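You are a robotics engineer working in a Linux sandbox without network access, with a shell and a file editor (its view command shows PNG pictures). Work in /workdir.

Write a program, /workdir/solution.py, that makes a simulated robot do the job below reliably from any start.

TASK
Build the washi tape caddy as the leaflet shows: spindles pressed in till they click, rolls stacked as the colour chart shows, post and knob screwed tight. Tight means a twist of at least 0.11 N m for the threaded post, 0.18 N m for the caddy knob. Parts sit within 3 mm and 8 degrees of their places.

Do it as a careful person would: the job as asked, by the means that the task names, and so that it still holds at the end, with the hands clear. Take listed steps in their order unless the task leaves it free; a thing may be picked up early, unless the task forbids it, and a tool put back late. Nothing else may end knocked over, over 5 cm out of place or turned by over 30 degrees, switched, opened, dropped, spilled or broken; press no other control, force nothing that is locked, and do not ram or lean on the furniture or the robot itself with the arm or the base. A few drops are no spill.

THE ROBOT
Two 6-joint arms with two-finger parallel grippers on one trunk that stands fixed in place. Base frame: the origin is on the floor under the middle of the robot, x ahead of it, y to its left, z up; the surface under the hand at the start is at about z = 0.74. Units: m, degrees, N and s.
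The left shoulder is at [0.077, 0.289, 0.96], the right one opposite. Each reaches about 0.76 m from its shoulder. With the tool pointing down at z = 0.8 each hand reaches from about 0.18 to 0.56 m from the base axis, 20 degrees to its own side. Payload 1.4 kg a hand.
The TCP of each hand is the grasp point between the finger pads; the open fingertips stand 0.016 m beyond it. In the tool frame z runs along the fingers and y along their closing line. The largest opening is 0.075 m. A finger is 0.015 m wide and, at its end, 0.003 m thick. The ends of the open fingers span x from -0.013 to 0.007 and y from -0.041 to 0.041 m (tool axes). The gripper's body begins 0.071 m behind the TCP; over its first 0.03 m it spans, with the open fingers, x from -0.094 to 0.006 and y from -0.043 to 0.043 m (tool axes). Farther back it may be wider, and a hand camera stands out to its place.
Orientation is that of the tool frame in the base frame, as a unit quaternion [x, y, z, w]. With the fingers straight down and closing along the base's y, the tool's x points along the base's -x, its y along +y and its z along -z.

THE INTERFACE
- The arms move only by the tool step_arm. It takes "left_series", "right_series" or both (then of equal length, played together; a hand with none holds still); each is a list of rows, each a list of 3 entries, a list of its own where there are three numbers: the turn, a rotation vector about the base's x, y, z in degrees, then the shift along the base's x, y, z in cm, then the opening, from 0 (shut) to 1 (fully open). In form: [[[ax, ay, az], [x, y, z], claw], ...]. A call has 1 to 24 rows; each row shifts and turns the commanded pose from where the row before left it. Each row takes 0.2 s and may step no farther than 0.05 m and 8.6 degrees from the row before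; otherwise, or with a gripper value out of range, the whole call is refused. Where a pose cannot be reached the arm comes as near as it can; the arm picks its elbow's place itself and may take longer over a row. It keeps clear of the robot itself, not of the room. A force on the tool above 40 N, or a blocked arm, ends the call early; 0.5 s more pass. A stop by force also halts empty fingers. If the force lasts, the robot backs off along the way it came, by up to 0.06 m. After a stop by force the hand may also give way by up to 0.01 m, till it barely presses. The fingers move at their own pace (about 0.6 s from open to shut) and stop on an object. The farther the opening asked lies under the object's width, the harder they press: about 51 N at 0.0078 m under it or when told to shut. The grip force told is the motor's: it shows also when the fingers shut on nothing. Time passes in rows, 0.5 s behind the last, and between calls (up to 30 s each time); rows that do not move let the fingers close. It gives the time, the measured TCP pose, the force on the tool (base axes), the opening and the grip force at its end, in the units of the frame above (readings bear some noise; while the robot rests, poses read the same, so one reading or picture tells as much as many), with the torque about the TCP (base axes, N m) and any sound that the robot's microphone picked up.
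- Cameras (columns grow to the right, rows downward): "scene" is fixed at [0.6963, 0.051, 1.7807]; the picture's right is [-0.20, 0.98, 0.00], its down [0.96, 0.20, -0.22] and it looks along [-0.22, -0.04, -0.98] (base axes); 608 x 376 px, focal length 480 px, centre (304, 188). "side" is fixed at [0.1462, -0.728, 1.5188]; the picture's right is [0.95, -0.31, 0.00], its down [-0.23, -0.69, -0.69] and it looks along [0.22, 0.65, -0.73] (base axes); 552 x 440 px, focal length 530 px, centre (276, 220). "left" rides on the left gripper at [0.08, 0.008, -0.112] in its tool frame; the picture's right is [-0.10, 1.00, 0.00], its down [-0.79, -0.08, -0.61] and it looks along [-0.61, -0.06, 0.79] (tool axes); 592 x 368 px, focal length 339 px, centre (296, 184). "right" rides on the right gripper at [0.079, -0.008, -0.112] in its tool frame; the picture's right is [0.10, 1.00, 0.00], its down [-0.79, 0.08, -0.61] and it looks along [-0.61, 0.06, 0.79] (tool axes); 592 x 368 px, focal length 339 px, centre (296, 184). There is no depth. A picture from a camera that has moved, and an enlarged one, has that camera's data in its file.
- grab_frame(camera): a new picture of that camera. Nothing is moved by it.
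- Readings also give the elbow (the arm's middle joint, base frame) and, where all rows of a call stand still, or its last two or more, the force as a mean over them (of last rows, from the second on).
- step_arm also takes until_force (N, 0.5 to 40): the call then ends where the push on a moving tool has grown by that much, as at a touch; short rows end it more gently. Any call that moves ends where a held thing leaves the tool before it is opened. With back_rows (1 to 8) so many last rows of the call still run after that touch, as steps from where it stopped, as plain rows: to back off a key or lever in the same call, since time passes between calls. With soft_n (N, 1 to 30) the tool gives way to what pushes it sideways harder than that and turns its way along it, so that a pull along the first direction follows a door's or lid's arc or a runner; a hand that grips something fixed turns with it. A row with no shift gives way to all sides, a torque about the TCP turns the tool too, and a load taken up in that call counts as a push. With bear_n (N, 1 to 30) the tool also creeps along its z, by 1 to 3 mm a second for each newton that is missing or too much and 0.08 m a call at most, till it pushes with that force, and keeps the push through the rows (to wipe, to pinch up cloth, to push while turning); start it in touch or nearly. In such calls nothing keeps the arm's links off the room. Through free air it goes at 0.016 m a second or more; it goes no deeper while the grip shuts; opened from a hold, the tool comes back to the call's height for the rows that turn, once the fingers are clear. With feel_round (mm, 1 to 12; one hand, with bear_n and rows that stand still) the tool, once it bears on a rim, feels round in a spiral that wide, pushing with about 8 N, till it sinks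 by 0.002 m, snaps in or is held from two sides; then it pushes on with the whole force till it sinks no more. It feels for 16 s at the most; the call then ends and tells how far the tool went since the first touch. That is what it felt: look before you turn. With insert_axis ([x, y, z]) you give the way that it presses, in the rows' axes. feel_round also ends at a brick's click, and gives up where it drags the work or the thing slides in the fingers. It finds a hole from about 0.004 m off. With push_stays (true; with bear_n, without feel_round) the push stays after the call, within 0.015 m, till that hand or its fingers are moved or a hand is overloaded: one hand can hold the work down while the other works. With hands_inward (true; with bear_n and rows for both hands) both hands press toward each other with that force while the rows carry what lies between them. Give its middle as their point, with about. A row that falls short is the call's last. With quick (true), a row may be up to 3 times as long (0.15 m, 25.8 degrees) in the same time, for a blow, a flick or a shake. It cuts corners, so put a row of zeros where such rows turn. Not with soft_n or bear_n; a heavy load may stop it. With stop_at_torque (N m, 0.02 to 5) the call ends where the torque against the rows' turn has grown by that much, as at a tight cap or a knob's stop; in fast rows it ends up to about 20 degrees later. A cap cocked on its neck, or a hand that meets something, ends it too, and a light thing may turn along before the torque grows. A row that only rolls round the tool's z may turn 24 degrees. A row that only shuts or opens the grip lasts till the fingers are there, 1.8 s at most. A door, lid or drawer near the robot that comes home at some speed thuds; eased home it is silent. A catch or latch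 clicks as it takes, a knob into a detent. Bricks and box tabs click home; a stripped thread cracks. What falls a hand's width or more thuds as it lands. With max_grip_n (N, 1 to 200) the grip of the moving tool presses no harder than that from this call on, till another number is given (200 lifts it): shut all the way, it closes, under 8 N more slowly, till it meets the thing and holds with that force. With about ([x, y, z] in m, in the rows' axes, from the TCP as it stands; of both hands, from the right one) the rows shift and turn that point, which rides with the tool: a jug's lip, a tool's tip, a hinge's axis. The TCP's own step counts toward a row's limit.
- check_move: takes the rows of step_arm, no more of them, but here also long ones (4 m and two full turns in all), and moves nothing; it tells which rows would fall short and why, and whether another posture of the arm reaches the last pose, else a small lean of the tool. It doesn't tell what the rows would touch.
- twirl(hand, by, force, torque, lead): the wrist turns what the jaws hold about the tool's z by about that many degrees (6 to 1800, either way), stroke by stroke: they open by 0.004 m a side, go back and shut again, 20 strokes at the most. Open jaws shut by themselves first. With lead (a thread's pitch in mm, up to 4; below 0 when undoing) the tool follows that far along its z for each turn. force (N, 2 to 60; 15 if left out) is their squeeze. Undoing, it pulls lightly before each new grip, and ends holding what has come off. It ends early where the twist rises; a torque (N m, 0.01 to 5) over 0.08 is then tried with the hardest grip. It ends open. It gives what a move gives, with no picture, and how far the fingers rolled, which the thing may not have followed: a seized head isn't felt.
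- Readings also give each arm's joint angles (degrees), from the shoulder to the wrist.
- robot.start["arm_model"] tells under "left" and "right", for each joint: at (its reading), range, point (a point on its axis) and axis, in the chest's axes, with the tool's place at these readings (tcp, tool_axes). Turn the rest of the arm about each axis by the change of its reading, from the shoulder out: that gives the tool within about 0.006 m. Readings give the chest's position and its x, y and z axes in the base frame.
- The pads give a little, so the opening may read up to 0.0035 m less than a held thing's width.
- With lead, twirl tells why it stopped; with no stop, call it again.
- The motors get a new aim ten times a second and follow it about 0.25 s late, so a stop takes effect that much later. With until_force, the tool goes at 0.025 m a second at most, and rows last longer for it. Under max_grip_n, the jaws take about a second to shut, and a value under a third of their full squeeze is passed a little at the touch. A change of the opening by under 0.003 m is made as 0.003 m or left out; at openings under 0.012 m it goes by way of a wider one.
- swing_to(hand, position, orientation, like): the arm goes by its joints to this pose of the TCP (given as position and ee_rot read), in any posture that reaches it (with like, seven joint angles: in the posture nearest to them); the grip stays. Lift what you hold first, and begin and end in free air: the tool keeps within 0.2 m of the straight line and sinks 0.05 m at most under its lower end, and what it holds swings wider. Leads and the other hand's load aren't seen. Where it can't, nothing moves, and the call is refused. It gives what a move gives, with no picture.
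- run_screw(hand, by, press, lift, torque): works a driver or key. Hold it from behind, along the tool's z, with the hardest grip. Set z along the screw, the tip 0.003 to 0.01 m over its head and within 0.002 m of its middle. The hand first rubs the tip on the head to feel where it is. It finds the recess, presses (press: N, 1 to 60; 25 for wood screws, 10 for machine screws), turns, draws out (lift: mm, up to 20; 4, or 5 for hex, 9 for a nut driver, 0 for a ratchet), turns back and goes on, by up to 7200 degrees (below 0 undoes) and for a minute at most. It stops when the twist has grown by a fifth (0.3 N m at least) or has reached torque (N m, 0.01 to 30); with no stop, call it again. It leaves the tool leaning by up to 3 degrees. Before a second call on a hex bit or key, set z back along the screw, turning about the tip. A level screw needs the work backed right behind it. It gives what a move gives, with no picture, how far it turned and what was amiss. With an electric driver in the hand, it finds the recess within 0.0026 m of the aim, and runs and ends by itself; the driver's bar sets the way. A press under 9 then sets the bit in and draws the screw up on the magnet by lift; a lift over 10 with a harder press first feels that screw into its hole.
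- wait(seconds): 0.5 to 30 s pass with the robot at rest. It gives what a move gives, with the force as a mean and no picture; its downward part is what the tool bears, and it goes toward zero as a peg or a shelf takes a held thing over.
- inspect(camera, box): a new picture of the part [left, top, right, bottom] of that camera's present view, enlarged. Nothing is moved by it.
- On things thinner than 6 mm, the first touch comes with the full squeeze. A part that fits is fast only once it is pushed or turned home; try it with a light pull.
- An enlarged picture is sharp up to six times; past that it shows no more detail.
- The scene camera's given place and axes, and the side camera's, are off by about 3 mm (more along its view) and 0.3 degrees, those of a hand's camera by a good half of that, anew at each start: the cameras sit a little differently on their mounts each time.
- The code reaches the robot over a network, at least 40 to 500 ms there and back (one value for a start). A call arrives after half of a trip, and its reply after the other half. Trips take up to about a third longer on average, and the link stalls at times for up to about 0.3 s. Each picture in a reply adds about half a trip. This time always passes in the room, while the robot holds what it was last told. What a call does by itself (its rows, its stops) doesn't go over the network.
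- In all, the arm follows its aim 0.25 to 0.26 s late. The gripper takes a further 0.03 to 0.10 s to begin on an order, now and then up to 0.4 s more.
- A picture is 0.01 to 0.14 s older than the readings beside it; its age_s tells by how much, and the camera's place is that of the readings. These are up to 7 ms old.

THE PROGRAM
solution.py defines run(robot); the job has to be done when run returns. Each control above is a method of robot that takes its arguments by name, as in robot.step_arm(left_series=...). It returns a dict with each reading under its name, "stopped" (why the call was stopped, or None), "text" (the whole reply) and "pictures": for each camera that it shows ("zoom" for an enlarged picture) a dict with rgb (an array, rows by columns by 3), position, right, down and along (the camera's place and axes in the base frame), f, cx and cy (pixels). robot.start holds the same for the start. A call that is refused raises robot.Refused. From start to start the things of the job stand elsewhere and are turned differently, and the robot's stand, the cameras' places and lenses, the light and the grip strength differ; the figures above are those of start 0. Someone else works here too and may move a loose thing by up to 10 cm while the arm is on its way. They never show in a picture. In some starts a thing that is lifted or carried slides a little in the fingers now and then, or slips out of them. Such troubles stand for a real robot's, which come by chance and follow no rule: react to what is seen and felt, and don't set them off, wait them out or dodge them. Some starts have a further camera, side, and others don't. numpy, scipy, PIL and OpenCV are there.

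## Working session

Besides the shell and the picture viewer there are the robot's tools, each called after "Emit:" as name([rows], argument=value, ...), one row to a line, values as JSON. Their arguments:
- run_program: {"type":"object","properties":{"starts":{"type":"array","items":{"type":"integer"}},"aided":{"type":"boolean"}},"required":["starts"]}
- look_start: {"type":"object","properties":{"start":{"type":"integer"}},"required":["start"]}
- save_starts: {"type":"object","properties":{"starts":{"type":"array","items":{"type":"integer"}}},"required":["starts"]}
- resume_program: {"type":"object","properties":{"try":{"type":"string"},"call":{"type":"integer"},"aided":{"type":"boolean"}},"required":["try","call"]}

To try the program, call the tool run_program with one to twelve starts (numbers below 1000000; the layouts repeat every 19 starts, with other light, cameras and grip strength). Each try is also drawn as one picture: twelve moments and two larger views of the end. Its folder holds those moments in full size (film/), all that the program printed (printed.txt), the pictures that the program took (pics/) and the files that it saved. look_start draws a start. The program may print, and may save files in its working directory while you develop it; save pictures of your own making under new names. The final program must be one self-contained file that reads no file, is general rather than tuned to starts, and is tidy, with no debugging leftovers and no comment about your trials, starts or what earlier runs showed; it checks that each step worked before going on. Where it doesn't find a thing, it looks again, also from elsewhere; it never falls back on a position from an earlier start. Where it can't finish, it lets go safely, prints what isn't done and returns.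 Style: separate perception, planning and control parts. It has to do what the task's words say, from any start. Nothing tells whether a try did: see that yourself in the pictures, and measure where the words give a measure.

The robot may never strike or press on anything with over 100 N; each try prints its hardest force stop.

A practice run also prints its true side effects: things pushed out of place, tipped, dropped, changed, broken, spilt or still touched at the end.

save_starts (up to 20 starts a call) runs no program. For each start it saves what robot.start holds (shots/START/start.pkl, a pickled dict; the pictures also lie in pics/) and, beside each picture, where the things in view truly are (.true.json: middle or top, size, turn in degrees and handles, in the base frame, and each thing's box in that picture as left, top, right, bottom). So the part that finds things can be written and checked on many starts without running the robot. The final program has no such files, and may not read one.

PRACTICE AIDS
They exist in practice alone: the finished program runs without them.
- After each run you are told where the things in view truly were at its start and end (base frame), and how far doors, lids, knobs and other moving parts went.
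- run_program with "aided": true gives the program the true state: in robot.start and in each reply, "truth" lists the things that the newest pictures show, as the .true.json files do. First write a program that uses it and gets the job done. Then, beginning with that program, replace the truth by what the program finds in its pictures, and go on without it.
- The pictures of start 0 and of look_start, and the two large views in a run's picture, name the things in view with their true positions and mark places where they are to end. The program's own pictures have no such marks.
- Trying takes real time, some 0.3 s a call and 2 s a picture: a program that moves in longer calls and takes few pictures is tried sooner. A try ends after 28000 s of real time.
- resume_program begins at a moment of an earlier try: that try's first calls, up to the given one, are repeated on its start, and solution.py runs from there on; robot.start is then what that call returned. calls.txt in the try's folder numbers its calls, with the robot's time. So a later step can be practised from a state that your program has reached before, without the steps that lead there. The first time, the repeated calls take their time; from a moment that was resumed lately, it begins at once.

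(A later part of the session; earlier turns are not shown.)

```bash
cd /workdir && cat src/30_fit.py
```

```text
# ======================================================================================
# PERCEPTION
# ======================================================================================

class View:
    """A picture with its camera's pose. The camera's axes are right, down and along."""

    HUE_STRESS = 2.5

    def __init__(self, picture, pose=None):
        self.rgb = np.asarray(picture["rgb"])
        self.focal = picture["f"]
        self.centre = np.array([picture["cx"], picture["cy"]])
        self.size = np.array(self.rgb.shape[1::-1])
        self.pose = self.told_pose(picture) if pose is None else pose

    @staticmethod
    def told_pose(picture):
        u, _, v = np.linalg.svd(np.column_stack([picture[k] for k in ("right", "down", "along")]))
        return frame(picture["position"], u @ v)

    @property
    def eye(self):
        return self.pose[:3, 3]

    def local(self, points):
        return (np.asarray(points) - self.eye) @ self.pose[:3, :3]

    def project(self, points):
        local = self.local(points)
        return self.centre + self.focal * local[..., :2] / np.maximum(local[..., 2:], 1e-3)

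    def shows(self, points, border=3):
        pixels = self.project(points)
        inside = ((pixels > border) & (pixels < self.size - border)).all(-1)
        return inside & (self.local(points)[..., 2] > 0.02)

    def onto_level(self, points, height):
        """Where the lines of sight through the points meet a level plane."""
        sight = points - self.eye
        return self.eye + sight * (height - self.eye[2]) / np.minimum(sight[..., 2:], -1e-6)

    def tones(self, pixels, blur):
        """The picture at these pixels in logarithms, so that an edge counts the same in light and shade.

        Hue is stressed over brightness: pale wood differs from the mat mostly in hue.
        """
        flat = pixels.reshape(-1, 2)
        low = np.clip(flat.min(0) - 3 * blur - 2, 0, self.size - 2).astype(int)
        high = np.clip(flat.max(0) + 3 * blur + 2, low + 2, self.size).astype(int)
        cut = self.rgb[low[1]:high[1], low[0]:high[0]].astype(np.float32)
        logs = np.log(sample(cv2.GaussianBlur(cut, (0, 0), blur), pixels - low) + 25)
        return cv2.transform(logs, self.HUE_STRESS * np.eye(3) + (1 - self.HUE_STRESS) / 3)

    def colours(self, points):
        return sample(self.rgb, self.project(points)[None])[0].astype(float)


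def sample(image, pixels):
    pixels = (pixels - 0.5).astype(np.float32)
    return cv2.remap(image, pixels[..., 0], pixels[..., 1], cv2.INTER_LINEAR,
                     borderMode=cv2.BORDER_REPLICATE)


def visible_edges(parts, eye, blockers=()):
    """The edge rows of the parts in the world, without those that something hides."""
    found = []
    for part in parts:
        rows = part.shape.edges(apply(inverse(part.pose), eye))
        rows[:, :9] = (rows[:, :9].reshape(-1, 3) @ part.pose[:3, :3].T).reshape(-1, 9)
        rows[:, :3] += part.pose[:3, 3]
        found.append(rows)
    rows = np.concatenate(found)
    for blocker in (*parts, *blockers):
        rows = rows[~blocker.hides(rows[:, :3], eye)]
    return rows


def picture_normals(view, rows):
    """Each edge point's pixel, and the direction across the edge to its outer side."""
    pixels = view.project(rows[:, :3])
    along = unit(view.project(rows[:, :3] + 1e-4 * rows[:, 3:6]) - pixels)
    normals = np.c_[along[:, 1], -along[:, 0]]
    outward = view.project(rows[:, :3] + 1e-4 * rows[:, 6:9]) - pixels
    return pixels, normals * np.where((normals * outward).sum(1) < 0, -1, 1)[:, None]


class EdgeSearch:
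    """Looks across each expected edge of one view for the edges that are really there."""

    STEPS = 12
    CLEAR_CONTRAST = 0.12

    def __init__(self, view, rows, reach):
        self.view, self.points = view, rows[:, :3]
        pixels, self.normals = picture_normals(view, rows)
        self.scale = view.focal / view.local(self.points)[:, 2]
        self.span = max(reach * float(np.median(self.scale)), 2.5)
        step = self.span / self.STEPS
        blur = max(0.7 * step, 0.8)
        gap = max(int(round(blur / step)), 1)
        offsets = np.arange(-self.STEPS - gap - 1, self.STEPS + gap + 2) * step
        lines = pixels[:, None] + offsets[None, :, None] * self.normals[:, None]
        sideways = 1.5 * blur * np.c_[-self.normals[:, 1], self.normals[:, 0]][:, None]
        before, centre, after = np.split(view.tones(np.concatenate([lines - sideways, lines, lines + sideways]), blur), 3)
        profile = (before + centre + after) / 3
        change = (profile[:, 2 * gap:] - profile[:, :-2 * gap]) * blur / (gap * step)
        strength = np.linalg.norm(change, axis=2)
        strength *= np.where(change.sum(2) * rows[:, 9:] < 0, 0.3, 1)
        askew = np.linalg.norm(after - before, axis=2)[:, gap + 1:-gap - 1] / 1.5
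        low, mid, high = strength[:, :-2], strength[:, 1:-1], strength[:, 2:]
        peak = (mid > low) & (mid >= high)
        fraction = np.where(peak, (high - low) / np.maximum(2 * (2 * mid - low - high), 1e-9), 0)
        self.offsets = offsets[gap + 1:-gap - 1] + fraction * step
        clear = mid ** 2 / (mid ** 2 + self.CLEAR_CONTRAST ** 2 + 2 * askew ** 2)
        self.merits = peak * clear * np.sqrt(mid / (mid.max(1, keepdims=True) + 1e-9))
        self.pixels = pixels

    def match(self, motion, softness):
        """For the points after a motion: how far each is from its best edge, and that edge's merit."""
        points = apply(motion, self.points)
        moved = ((self.view.project(points) - self.pixels) * self.normals).sum(1)
        misses = self.offsets - moved[:, None]
        width = max(softness * self.span, 0.7)
        merits = self.merits / (1 + (misses / width) ** 2) ** 2
        best = np.arange(len(points)), merits.argmax(1)
        return points, misses[best] / self.scale, merits[best]

    def slopes(self, points, pivot):
        """How each point moves across its edge, per turn about the pivot and per shift."""
        local = self.view.local(points)
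        inward = -(self.normals * local[:, :2]).sum(1) / local[:, 2]
        across = np.c_[self.normals, inward] @ self.view.pose[:3, :3].T
        return np.c_[np.cross(points - pivot, across), across]


class Fit:
    """The motion that lays some parts onto their edges in the views, and how well it does."""

    def __init__(self, motion, pivot, covariance, support, seen):
        self.motion, self.pivot, self.covariance = motion, pivot, covariance
        self.support, self.seen = support, seen


def spread(turns, shifts, axes=None):
    """A covariance of turns (degrees) and shifts (MM), about and along the columns of axes."""
    sigma = np.r_[np.broadcast_to(turns, 3) * DEG, np.broadcast_to(shifts, 3) * MM]
    axes = np.kron(np.eye(2), np.eye(3) if axes is None else axes)
    return axes @ np.diag(sigma ** 2) @ axes.T


def fit_edges(parts, views, pivot, doubt, reach, blockers=(), start=None):
    """Moves the parts together till their edges lie on those of the pictures.

    doubt is the covariance of that motion beforehand, reach how far off an edge may be.
    """
    weight, step = np.linalg.inv(doubt), np.zeros(6) if start is None else np.array(start, float)
    normal, support, seen = weight, 0.0, 0
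    reaches = [reach]
    while reaches[-1] > 0.9 * MM:
        reaches.append(reaches[-1] / 2)
    for reach in reaches:
        motion = twist(step, pivot)
        placed = [part.at(motion @ part.pose) for part in parts]
        searches, sights = [], {}
        for view in views:
            key = view.eye.tobytes()
            if key not in sights:
                sights[key] = visible_edges(placed, view.eye, blockers)
            rows = sights[key][view.shows(sights[key][:, :3])]
            if len(rows) > 4:
                searches.append(EdgeSearch(view, rows, reach))
        if not searches:
            return Fit(motion, pivot, doubt, 0.0, 0)
        origin, seen = inverse(motion), sum(len(search.points) for search in searches)
        for softness in (0.6, 0.45, 0.3, 0.3):
            normal, pull, support = weight.copy(), -weight @ step, 0.0
            for search in searches:
                points, misses, merits = search.match(twist(step, pivot) @ origin, softness)
                slopes = search.slopes(points, pivot + step[3:])
                noise = (0.08 * MM) ** 2 + (0.35 / search.scale) ** 2 + (0.12 * reach) ** 2
                weights = merits / noise * min(1, 60 / seen)
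                normal += slopes.T @ (slopes * weights[:, None])
                pull += slopes.T @ (weights * misses)
                support += np.minimum(2 * merits, 1).sum() / seen
            step = step + np.linalg.solve(normal, pull)
    return Fit(twist(step, pivot), pivot + step[3:], np.linalg.inv(normal), support, seen)


def edge_field(tones, faint):
    """Each pixel's edge as a complex number: near 1 in size if clear, its angle twice the normal's."""
    slope = cv2.Sobel(tones, cv2.CV_32F, 0, 1) / 8 + 1j * cv2.Sobel(tones, cv2.CV_32F, 1, 0) / 8
    return ((slope ** 2).sum(2) / ((abs(slope) ** 2).sum(2) + faint ** 2)).astype(np.complex64)


def thinned(rows, count):
    return rows[np.linspace(0, len(rows) - 1, min(len(rows), count)).astype(int)]


class EdgeMap:
    """The edges of one view at a coarse grain, for trying very many poses of some parts."""

    CHANCE = 0.15

    def __init__(self, view, place, grain, blockers):
        """What the blockers hide of things as far away as place is left out."""
        depth = view.local(place)[2]
        self.view, self.stride = view, max(grain * view.focal / depth, 1.0)
        spots = np.stack(np.meshgrid(*(np.arange(self.stride / 2, side, self.stride) for side in view.size)), -1)
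        coarse = spots[::2, ::2]
        points = apply(view.pose, depth * np.dstack([(coarse - view.centre) / view.focal, np.ones(coarse.shape[:2])]))
        hidden = np.zeros(coarse.shape[:2], bool)
        for blocker in blockers:
            hidden |= blocker.hides(points.reshape(-1, 3), view.eye).reshape(hidden.shape)
        shown = ~np.kron(hidden, np.ones((2, 2), bool))[:len(spots), :spots.shape[1]]
        self.shown = np.pad(shown, 1)
        self.field = np.pad(edge_field(view.tones(spots, 1.1 * self.stride), 0.04) * shown, 1)

    def scores(self, parts, motions):
        """For each of some small motions of the parts, how many of their edge points meet an edge."""
        rows = thinned(visible_edges(parts, self.view.eye), 300)
        _, normals = picture_normals(self.view, rows)
        moves = (inverse(self.view.pose) @ motions).astype(np.float32)
        local = moves[:, :3, :3] @ rows[:, :3].T.astype(np.float32) + moves[:, :3, 3:]
        pixels = self.view.focal * local[:, :2] / np.maximum(local[:, 2:], 1e-3) + self.view.centre[:, None]
        column, row = (np.clip(pixels[:, k] / self.stride + 1, 0, self.field.shape[1 - k] - 1).astype(int) for k in (0, 1))
        weights = ((normals[:, 1] - 1j * normals[:, 0]) ** 2).astype(np.complex64)
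        return (self.field[row, column] @ weights).real - self.CHANCE * self.shown[row, column].sum(1)


def shifts_within(reach, step, *axes):
    """A grid of shifts along some axes, as motions."""
    counts = np.arange(-round(reach / step), round(reach / step) + 1)
    shifts = np.array(list(itertools.product(counts * step, repeat=len(axes)))) @ np.array(axes)
    motions = np.tile(np.eye(4), (len(shifts), 1, 1))
    motions[:, :3, 3] = shifts
    return motions[np.linalg.norm(shifts, axis=1) < reach + step / 2]


def turns_within(reach, step, axis, pivot):
    """Turns about one axis through a pivot, as motions."""
    counts = np.arange(-round(reach / step), round(reach / step) + 1)
    return [twist(np.r_[axis * count * step, 0, 0, 0], pivot) for count in counts]


def seek_edges(parts, views, pivot, doubt, grain, blockers, shifts, turns=(np.eye(4),)):
    """Like fit_edges, for parts that may be off by any of the turns and then any of the shifts."""
    maps = [EdgeMap(view, pivot, grain, blockers) for view in views]
    scores = np.array([sum(edges.scores([part.at(motion @ part.pose) for part in parts], shifts) for edges in maps)
                       for motion in turns])
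    marks = bounds(parts, 0.0)
    places = np.array([shifts[:, :3, :3] @ apply(motion, marks).T + shifts[:, :3, 3:] for motion in turns])
    fits = []
    while len(fits) < 3 and np.isfinite(scores.max()):
        best = np.unravel_index(scores.argmax(), scores.shape)
        scores[np.linalg.norm(places - places[best], axis=2).max(-1) < 3.5 * grain] = -np.inf
        motion = shifts[best[1]] @ turns[best[0]]
        fit = fit_edges([part.at(motion @ part.pose) for part in parts], views, apply(motion, pivot), doubt,
                        2 * grain, blockers)
        fit.motion = fit.motion @ motion
        fits.append(fit)
    return max(fits, key=lambda fit: (fit.support - EdgeMap.CHANCE) * np.sqrt(fit.seen))
```

```bash
cd /workdir && cat src/35_spot.py src/40_survey.py src/45_calibrate.py
```

```text
class TopView:
    """Views from one eye laid out on the level of the mat, where a part looks alike wherever it is."""

    LEVEL = TABLE_HEIGHT + MAT_HEIGHT

    def __init__(self, views, region, cell, border):
        self.eye, self.onto_level, self.cell = views[0].eye, views[0].onto_level, cell
        self.low, self.high = np.array(region)
        self.origin = self.low - border
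        axes = [np.arange(start, end, cell) for start, end in zip(self.origin, self.high + border)]
        grid = np.stack(np.meshgrid(*axes, [self.LEVEL], indexing="ij"), -1)[:, :, 0].astype(np.float32)
        self.grid, self.hues = grid, np.zeros(grid.shape[:2] + (2,), np.float32)
        self.field, self.shown = np.zeros(grid.shape[:2], np.complex64), np.zeros(grid.shape[:2], bool)
        for view in views:
            shown = view.shows(grid, 0)
            if shown.any():
                cut = tuple(slice(index.min(), index.max() + 1) for index in np.nonzero(shown))
                scale = view.focal / np.median(view.local(grid[shown])[:, 2])
                tones = view.tones(view.project(grid[cut]), max(0.5 * cell * scale, 0.6))
                tones = cv2.GaussianBlur(tones, (0, 0), 0.8)
                self.field[shown], self.shown[shown] = edge_field(tones, 0.04)[shown[cut]], True
                self.hues[shown] = -np.diff(tones[shown[cut]]) / view.HUE_STRESS

    def blank(self, blockers):
        """Leaves out what lies behind these things."""
        coarse = self.grid[::4, ::4].reshape(-1, 3).astype(float)
        hidden = np.any([blocker.hides(coarse, self.eye) for blocker in blockers], axis=0)
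        hidden = cv2.resize(hidden.reshape(self.grid[::4, ::4].shape[:2]).astype(np.uint8), None, fx=4, fy=4)
        self.shown &= hidden[:self.shown.shape[0], :self.shown.shape[1]] == 0
        self.field *= self.shown

    def paleness(self, mat):
        """How much each cell has the hue of pale wood, judged against the hue of the mat."""
        coarse = (slice(None, None, 4),) * 2
        on_mat = self.shown[coarse] & (mat.gap(self.grid[coarse].reshape(-1, 3)) < MM).reshape(self.shown[coarse].shape)
        neutral = np.median(self.hues[coarse][on_mat if on_mat.sum() > 50 else self.shown[coarse]], axis=0)
        misses = (self.hues - neutral - np.float32([0.10, 0.19])) / np.float32([0.07, 0.15])
        return 1 / (1 + (misses ** 2).sum(2) ** 2)

    def erase(self, parts):
        """Blanks the edges of known parts, so that they are not taken for others."""
        known = np.zeros(self.field.shape, np.uint8)
        for part in parts:
            rows = visible_edges([part], self.eye)
            for stretch in np.linspace(-0.5, 0.5, 5) * part.shape.spacing:
                cells = self.cells(rows[:, :3] + stretch * rows[:, 3:6])
                known[tuple(cells[((cells >= 0) & (cells < known.shape)).all(1)].T)] = 1
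        self.field[cv2.dilate(known, np.ones((3, 3), np.uint8)) > 0] = 0

    def cells(self, points):
        return np.round((self.onto_level(points, self.LEVEL)[:, :2] - self.origin) / self.cell).astype(int)

    def matches(self, parts, patch, likeness=None):
        """The likeliest places for parts that are posed over the origin, as (score, part), best first.

        likeness tells how well each cell's colour suits the parts.
        """
        found = []
        counts = np.maximum(np.round((self.high - self.low) / patch), 1).astype(int)
        size = (self.high - self.low) / counts
        reach = np.ceil(size / self.cell / 2).astype(int) + 1
        for index in np.ndindex(*counts):
            centre = np.round((self.low + size * (np.array(index) + 0.5) - self.origin) / self.cell).astype(int)
            if self.shown[tuple(slice(c - r, c + r) for c, r in zip(centre, reach))].any():
                place = np.r_[self.origin + centre * self.cell, self.LEVEL]
                for part in parts:
                    shift = self.onto_level(place, part.middle[2]) - part.middle
                    found += self.peaks(part.at(shifted(part.pose, shift)), place, reach, likeness)
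        return sorted(found, key=lambda match: -match[0])

    def swept(self, layer, points, weights, reach):
        """The weighted sum of a layer under the points, for every shift of them within reach."""
        total = np.zeros(2 * reach + 1, layer.dtype)
        for (row, column), weight in zip(self.cells(points) - reach, weights.astype(layer.dtype)):
            window = layer[row:row + total.shape[0], column:column + total.shape[1]]
            if window.shape == total.shape:
                total += weight * window
        return total.real / len(points)

    def peaks(self, part, place, reach, likeness):
        rows = thinned(visible_edges([part], self.eye), 90)
        along = unit(self.onto_level(rows[:, :3] + 1e-4 * rows[:, 3:6], self.LEVEL)
                     - self.onto_level(rows[:, :3], self.LEVEL))
        weights = -(along[:, 0] - 1j * along[:, 1]) ** 2
        spots = self.onto_level(rows[:, :3], self.LEVEL)[:, :2]
        spots -= spots.mean(0)
        one_side = spots @ np.linalg.svd(spots, full_matrices=False)[2][1] > 0
        halves = [self.swept(self.field, rows[side, :3], weights[side], reach) for side in (one_side, ~one_side)]
        scores = (halves[0] + halves[1] + 2 * np.minimum(*halves)) / 4
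        if likeness is not None:
            face = thinned(part.face, 23)
            scores *= self.swept(likeness, face, np.ones(len(face)), reach)
        tops = np.argwhere((scores == cv2.dilate(scores, np.ones((9, 9)))) & (scores > 0.1))
        found = []
        for top in sorted(tops, key=lambda top: -scores[tuple(top)])[:6]:
            middle = self.onto_level(place + np.r_[(top - reach) * self.cell, 0], part.middle[2])
            found.append((scores[tuple(top)], part.at(shifted(part.pose, middle - part.middle))))
        return found


def resting_poses(shape, tilt, turns=1, sweep=360, rise=0.0):
    """A shape's poses at a tilt (degrees), on the mat's level, with its middle over the origin."""
    poses = []
    for angle in np.arange(turns) * sweep / turns:
        rotation = turn(Z * angle * DEG) @ turn(Y * tilt * DEG)
        middle, lowest = rotation @ shape.middle, (shape.skin(3 * MM) @ rotation[2]).min()
        poses.append(frame([-middle[0], -middle[1], TopView.LEVEL + rise - lowest], rotation))
    return poses


class Scene:
    """What is known to stand on the table."""

    def __init__(self):
        self.parts = []

    def all(self, shape):
        return [part for part in self.parts if part.shape is shape]

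    def the(self, shape):
        return self.all(shape)[0]

    def near(self, place, radius, but=()):
        return [part for part in self.parts
                if part not in but and length(part.middle - place) < radius + part.shape.extent]

    def floors(self):
        return [part for part in self.parts if part.shape in (MAT, RACK, BASE)]

    def ground(self, points):
        """The height of the surface that a thing would rest on at these points."""
        flat = np.array(points, float).reshape(-1, 3)
        heights = np.full(len(flat), TABLE_HEIGHT)
        for floor in self.floors():
            flat[:, 2] = floor.pose[2, 3] - 2.5 * MM
            heights = np.where(floor.gap(flat) < 0, np.maximum(heights, floor.pose[2, 3]), heights)
        return heights.reshape(np.shape(points)[:-1])

    def settled(self, part):
        """The part as it comes to rest at its place: flat, or tipped over the mat's edge."""
        skin = apply(part.pose, part.shape.skin(3 * MM)) - part.middle

        def height(rotation):
            points = skin @ rotation.T
            return float((self.ground(points + part.middle) - points[:, 2]).max())

        best, lowest = np.eye(3), height(np.eye(3))
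        under = self.ground(skin[skin[:, 2] < skin[:, 2].min() + 4 * MM] + part.middle)
        if np.ptp(under) > 0 and self.all(MAT):
            for axis in np.r_[self.the(MAT).pose[:3, :2].T, -self.the(MAT).pose[:3, :2].T]:
                for tilt in np.arange(2, 29, 2) * DEG:
                    level = height(turn(axis * tilt))
                    if level < lowest - 0.2 * MM:
                        best, lowest = turn(axis * tilt), level
        centre = np.r_[part.middle[:2], lowest]
        return part.at(frame(centre, best) @ frame(-part.middle) @ part.pose)

    def crowded(self, part):
        """Whether the part would be inside a known one."""
        skin = apply(part.pose, part.shape.skin(6 * MM) * 0.75 + part.shape.middle * 0.25)
        return any(other.gap(skin).min() < -1.5 * MM for other in self.near(part.middle, part.shape.extent)
                   if other.shape not in (MAT, CHART, RACK))


def rest_guesses(scene, part, eye):
    """Where along its line of sight a spotted part may rest, and how it would lie there."""
    if isinstance(part.shape, Slab) or part.shape is BASE:
        return [part]
    if part.shape is SPINDLE and part.axis[2] > 0.9:
        holes = [apply(rack.pose, hole) for rack in scene.all(RACK) for hole in RACK_HOLES]
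        return [part.at(frame(hole)) for hole in holes if length(hole - part.pose[:3, 3]) < 8 * MM]
    if part.shape is PLATE:
        return [part]
    guesses = []
    for level in sorted({TABLE_HEIGHT, *(floor.pose[2, 3] for floor in scene.floors())}):
        sight = (part.middle - eye) / (part.middle[2] - eye[2])
        moved = part.at(shifted(part.pose, sight * (level - TopView.LEVEL)))
        for nudge in np.array([(0, 0, 0), (3, 3, 0), (-3, -3, 0), (3, -3, 0), (-3, 3, 0)]) * MM:
            if abs(scene.ground(moved.middle + nudge) - level) < MM:
                rested = scene.settled(moved.at(shifted(moved.pose, nudge)))
                back = part.middle + sight * (rested.middle[2] - part.middle[2]) - rested.middle
                guess = rested.at(shifted(rested.pose, back))
                if all(angle_between(guess.axis, other.axis) > 5 * DEG
                       or abs(guess.middle[2] - other.middle[2]) > 2.5 * MM for other in guesses):
                    guesses.append(guess)
    return guesses


def rest_doubt(part, shift):
    """How far off a resting part may be, if its place is known to within shift (MM)."""
    slope = angle_between(part.axis, Z)
    tipped = min(slope, abs(slope - np.pi / 2), np.pi - slope) > 1.5 * DEG
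    tilt, rise = (5, 2) if tipped else (0.3, 0.3)
    spin = 0.3 if isinstance(part.shape, Turned) and not part.shape.holes and abs(part.axis[2]) > 0.7 else 5
    return spread([tilt, tilt, spin], [shift, shift, rise])


def refit(scene, part, views, doubt, reach, blockers=()):
    """The part moved onto its edges in the views, and the fit that did it."""
    others = [other for other in scene.near(part.middle, 0.12, [part]) if other.shape not in (MAT, CHART)]
    fit = fit_edges([part], views, part.middle, doubt, reach, [*others, *blockers])
    return part.at(fit.motion @ part.pose), fit


def tint(scene, part, points, views, blockers=()):
    """The colour at some points of a part, in logarithms, against the mat's in the same light."""
    ring = part.middle + np.concatenate([(part.shape.extent * share + 12 * MM) * around(np.arange(36) * 10 * DEG)
                                         for share in (1.0, 1.25, 1.5)])
    ring[:, 2] = scene.ground(ring)
    ring = ring[(ring[:, 2] < TopView.LEVEL + MM) & (scene.the(CHART).gap(ring) > 2 * MM)]
    for blocker in (*scene.near(part.middle, 0.2, [part, scene.the(MAT)]), *blockers):
        points, ring = (spots[~blocker.hides(spots, views[0].eye)] for spots in (points, ring))
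    tints = []
    for view in views:
        own, ground = points[view.shows(points)], ring[view.shows(ring)]
        if len(own) > 2 and len(ground) > 5:
            light = np.log(view.colours(ground) + 20) - (ground[:, 2:] < TABLE_HEIGHT + MM) * TABLE_TINT
            tints.extend(np.log(view.colours(own) + 20) - np.median(light, axis=0))
    return np.median(tints, axis=0) if tints else None


TABLE_TINT = np.array([0.02, -0.06, -0.18])
TINTS = {"black": (-0.92, -0.87, -0.78), "brown": (-0.21, -0.44, -0.65), "grey": (-0.11, -0.05, 0.0),
         "white": (0.26, 0.28, 0.30), "red": (0.09, -0.68, -0.66), "orange": (0.22, -0.20, -0.77),
         "yellow": (0.24, 0.18, -0.69), "pink": (0.23, -0.05, 0.12), "purple": (-0.24, -0.52, 0.12),
         "blue": (-0.74, -0.41, 0.12), "teal": (-0.84, 0.03, 0.08), "green": (-0.58, -0.01, -0.49)}


def name_colours(tints, names):
    """Gives each tint a different one of the names; None where none is near enough."""
    misses = np.linalg.norm(np.array(tints)[:, None] - np.array([TINTS[name] for name in names]), axis=2)
    named = [None] * len(tints)
    for row, column in zip(*linear_sum_assignment(np.minimum(misses, 0.8) ** 2)):
        if misses[row, column] < 0.55:
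            named[row] = names[column]
    return named


def read_chart(scene, views, blockers=()):
    """The colours of each stack from the bottom up, or None if the chart can't be read."""
    chart = scene.the(CHART)
    ends = np.array([(x, y, 0) for x in (-4, -2, 0, 2, 4) for y in (-27.2, -26.2, 26.2, 27.2)]) * MM
    cells = [X * x + Y * y for y in CHART_COLUMNS.values() for x in CHART_ROWS]
    for pose in (chart.pose, chart.pose @ frame(rotation=turn(Z * np.pi))):
        tints = [tint(scene, chart, apply(pose, centre + ends), views, blockers) for centre in cells]
        if all(cell is not None for cell in tints):
            names = name_colours(tints, list(TINTS))
            if None not in names:
                return {stack: names[4 * k:4 * k + 4] for k, stack in enumerate(CHART_COLUMNS)}
    return None


def leaflet_behind(mat):
    """The leaflet leans back from a line just behind the mat."""
    back = mat.pose[:3, 0] * np.sign(mat.pose[0, 0])
    rotation = turn(Z * bearing(back)) @ turn(Y * -61 * DEG)
    foot = np.r_[(mat.pose[:3, 3] + back * (MAT.size[0] / 2 + 0.03))[:2], TABLE_HEIGHT]
    return Part(LEAFLET, frame(foot + rotation[:, 0] * LEAFLET.size[0] / 2, rotation))


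class Search:
    """Looks through views from one eye for the parts that the scene still lacks."""

    WORKSPACE = ((0.15, -0.58), (0.82, 0.58))
    # Shape, how many there are, the least merit, and the ways that it lies: (tilt, turns, sweep, rise, patch).
    USUAL = [(MAT, 1, 0.45, [(0, 120, 180, -MAT_HEIGHT, 1.2)]),
             (CHART, 1, 0.55, [(0, 120, 360, 0, 1.2)]),
             (BASE, 1, 0.5, [(0, 12, 120, 0, 0.3)]),
             (RACK, 1, 0.58, [(0, 45, 180, 0, 1.2)]),
             (PLATE, 1, 0.5, [(0, 20, 120, 8 * MM, 0.3)]),
             (ROLL, 12, 0.55, [(0, 1, 360, 0, 0.2)]),
             (SPINDLE, 3, 0.42, [(90, 45, 360, 0, 0.25), (0, 1, 360, 2 * MM, 0.05)]),
             (POST, 1, 0.58, [(0, 1, 360, 0, 0.05)]),
             (KNOB, 1, 0.4, [(0, 1, 360, 0, 0.2)])]
    FALLEN = [(PLATE, 1, 0.5, [(0, 20, 120, 0, 0.3), (0, 20, 120, -MAT_HEIGHT, 0.3)]),
              (ROLL, 12, 0.5, [(90, 18, 180, 0, 0.2)]),
              (POST, 1, 0.5, [(90, 45, 360, 0, 0.25)]),
              (KNOB, 1, 0.42, [(90, 24, 360, 0, 0.2), (180, 1, 360, 0, 0.2)])]

    def __init__(self, scene, views, blockers=(), region=WORKSPACE):
        self.scene, self.views, self.region = scene, views, region
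        self.blockers = [ROBOT_BENCH, *blockers]
        self.nearness = float(np.clip(views[0].eye[2] - TABLE_HEIGHT, 0.3, 1.0))
        self.tops = {}

    def top(self, shape):
        coarse = isinstance(shape, Slab)
        if coarse not in self.tops:
            self.tops[coarse] = TopView(self.views, self.region, *((3 * MM, 0.42) if coarse else (1.5 * MM, 0.11)))
            self.tops[coarse].erase([part for part in self.scene.parts if not (coarse and part.shape is MAT)])
        self.tops[coarse].blank(self.blockers + [leaflet_behind(mat) for mat in self.scene.all(MAT)])
        return self.tops[coarse]

    def run(self, wanted):
        for shape, count, least, ways in wanted:
            lacking = count - len(self.scene.all(shape))
            if lacking > 0 and (shape is MAT or self.scene.all(MAT)):
                found = [pair for way in ways for pair in self.spot(shape, way, lacking)]
                self.take(shape, [part for merit, part in sorted(found, key=lambda pair: -pair[0]) if merit > least], lacking)

    def take(self, shape, candidates, lacking):
        taken = []
        for part in candidates:
            if len(taken) < lacking and not self.scene.crowded(part):
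                taken.append(part)
                self.scene.parts.append(part)
        if shape is ROLL and taken:
            self.name_rolls(taken)
        for top in self.tops.values():
            top.erase([part for part in taken if part.shape is not MAT])

    def name_rolls(self, rolls):
        tints = {roll: tint(self.scene, roll, roll.face, self.views, self.blockers) for roll in rolls}
        tints = {roll: value for roll, value in tints.items() if value is not None}
        free = [name for name in TINTS if all(roll.colour != name for roll in self.scene.all(ROLL))]
        for roll, name in zip(tints, name_colours(list(tints.values()), free) if tints else ()):
            roll.colour = name
        self.scene.parts = [part for part in self.scene.parts if part.shape is not ROLL or part.colour]

    def spot(self, shape, way, lacking):
        """The places where a shape is seen to lie in one way, as (merit, part)."""
        top, tried, found = self.top(shape), [], []
        likeness = top.paleness(self.scene.the(MAT)) if shape in (SPINDLE, KNOB) else None
        parts = [Part(shape, pose) for pose in resting_poses(shape, *way[:4])]
        for score, part in top.matches(parts, way[4] * self.nearness, likeness):
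            if len(tried) == 3 + lacking + 2 * (shape is SPINDLE) * lacking:
                break
            if all(length(part.middle - other.middle) > 15 * MM or part.axis @ other.axis < 0.7 for other in tried):
                guesses = [guess for guess in rest_guesses(self.scene, part, top.eye) if not self.scene.crowded(guess)]
                fits = [refit(self.scene, guess, self.views, rest_doubt(guess, 3), 2 * top.cell, self.blockers)
                        for guess in guesses]
                if fits:
                    tried.append(part)
                    part, fit = max(fits, key=lambda pair: pair[1].support)
                    found.append(((fit.support + score) / 2, part))
        return found


def locate_camera(parts, view, blockers, wide):
    """Where a camera truly is, from known parts in its picture: (pose, fit).

    With wide, the view's own pose may be off by ten degrees.
    """
    pivot = view.eye + view.pose[:3, 2] * 0.14
    starts = rough_motions(parts, view, blockers, pivot) if wide else [None]
    fits = [fit_edges(parts, [view], pivot, spread(4, 12), 8 * MM, blockers, start) for start in starts]
    fit = max(fits, key=lambda fit: fit.support)
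    return inverse(fit.motion) @ view.pose, fit


def rough_motions(parts, view, blockers, pivot):
    """The likeliest few turns of the parts about the eye that lay their edges on the picture's."""
    spots = np.stack(np.meshgrid(*(np.arange(1, side, 2.0) for side in view.size)), -1)
    field = np.pad(edge_field(view.tones(spots, 2.2), 0.05), 1)
    rows = visible_edges(parts, view.eye)
    rows = thinned(rows[view.shows(rows[:, :3], -40)], 500)
    if len(rows) < 20:
        return [None]
    _, normals = picture_normals(view, rows)
    weights = ((normals[:, 1] - 1j * normals[:, 0]) ** 2).astype(np.complex64)
    for blocker in blockers:
        far = view.eye + 0.4 * np.dstack([(spots - view.centre) / view.focal, np.ones(spots.shape[:2])]) @ view.pose[:3, :3].T
        field[1:-1, 1:-1][blocker.hides(far.reshape(-1, 3), view.eye).reshape(spots.shape[:2])] = 0
    pans = np.arange(-11, 11.1, 0.8) * DEG
    turns = Rotation.from_rotvec([(a, b, 0) for a in pans for b in pans]).as_matrix().astype(np.float32)
    found = []
    for roll, depth in itertools.product(np.arange(-9, 10, 2) * DEG, (-0.015, 0, 0.015)):
        local = (view.local(rows[:, :3]) @ turn(Z * roll).T + Z * depth).astype(np.float32)
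        moved = turns @ local.T
        pixels = (view.focal * moved[:, :2] / moved[:, 2:] + view.centre[:, None]) / 2 + 1
        column, row = (np.clip(pixels[:, k], 0, field.shape[1 - k] - 1).astype(int) for k in (0, 1))
        scores = (field[row, column] @ weights).real
        best = turns[scores.argmax()].astype(float)
        found.append((scores.max(), view.pose @ frame(best @ Z * depth, best @ turn(Z * roll)) @ inverse(view.pose)))
    found.sort(key=lambda pair: -pair[0])
    return [difference(motion @ frame(pivot), frame(pivot)) for _, motion in found[:3]]


class Calibration:
    """How one arm truly stands when its motors give a reading, learnt from its camera.

    The unknowns are an offset of each joint, the place of the arm on its stand and that of
    the camera on the hand.
    """

    PRIOR = np.r_[[4 * DEG] * 6, [0.8 * DEG] * 3, [8 * MM] * 3, [0.2 * DEG] * 3, [0.2 * MM] * 2, 0.4 * MM]

    def __init__(self, linkage, camera):
        self.linkage, self.told_camera, self.mount = linkage, camera, camera
        self.sightings, self.mountings, self.covariance = [], [], np.diag(self.PRIOR ** 2)
        self.adopt(np.zeros(18))

    def adopt(self, values):
        self.values, self.offsets = values, values[:6]
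        self.stand = twist(values[6:12], self.linkage.origin)
        self.camera = twist(values[12:], np.zeros(3)) @ self.mount

    def true(self, read):
        return self.stand @ self.linkage.tool(self.linkage.joints(read) + self.offsets)

    def joints(self, true):
        """The joint readings at which the tool is truly at these poses."""
        return self.linkage.joints(inverse(self.stand) @ true) - self.offsets

    def slack(self, joints):
        return np.minimum(self.linkage.slack(joints), self.linkage.slack(joints + self.offsets))

    def doubt(self, read):
        """How uncertain the camera's turn is at a reading, in radians."""
        values, slopes = self.values, []
        now = self.true(read) @ self.camera
        for step in np.eye(18) * 1e-4:
            self.adopt(values + step)
            slopes.append(difference(self.true(read) @ self.camera, now)[:3] / 1e-4)
        self.adopt(values)
        return float(np.sqrt(np.trace(np.transpose(slopes) @ self.covariance @ slopes)))

    def see_fingers(self, picture, opening):
        """Takes in where the empty fingers show, which tells how the camera sits on the hand."""
        fit = fit_edges([Part(Fingers(opening), np.eye(4))], [View(picture, self.told_camera)],
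                        self.told_camera[:3, 3], spread(0.2, 2), 3.5 * MM)
        if fit.support > 0.7:
            self.mountings.append(difference(fit.motion, np.eye(4)))
            self.mount = inverse(twist(np.median(self.mountings, axis=0), np.zeros(3))) @ self.told_camera
            self.adopt(self.values)

    def learn(self, read, camera, fit):
        """Takes in where the camera truly was at a reading."""
        covariance = fit.covariance + spread(0.12, 0.5)
        pivot = inverse(camera) @ frame(apply(inverse(fit.motion), fit.pivot))
        self.sightings.append((read, pivot, camera @ pivot, np.linalg.cholesky(np.linalg.inv(covariance)).T))
        result = least_squares(self.misses, self.values / self.PRIOR, loss="soft_l1", f_scale=2.0)
        self.adopt(result.x * self.PRIOR)
        self.covariance = np.linalg.inv(result.jac.T @ result.jac) * np.outer(self.PRIOR, self.PRIOR)

    def misses(self, scaled):
        self.adopt(scaled * self.PRIOR)
        cameras = self.true(np.array([read for read, *_ in self.sightings])) @ self.camera
        return np.concatenate([scaled] + [weight @ difference(seen, camera @ pivot) for camera, (_, pivot, seen, weight)
                                          in zip(cameras, self.sightings)])
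```

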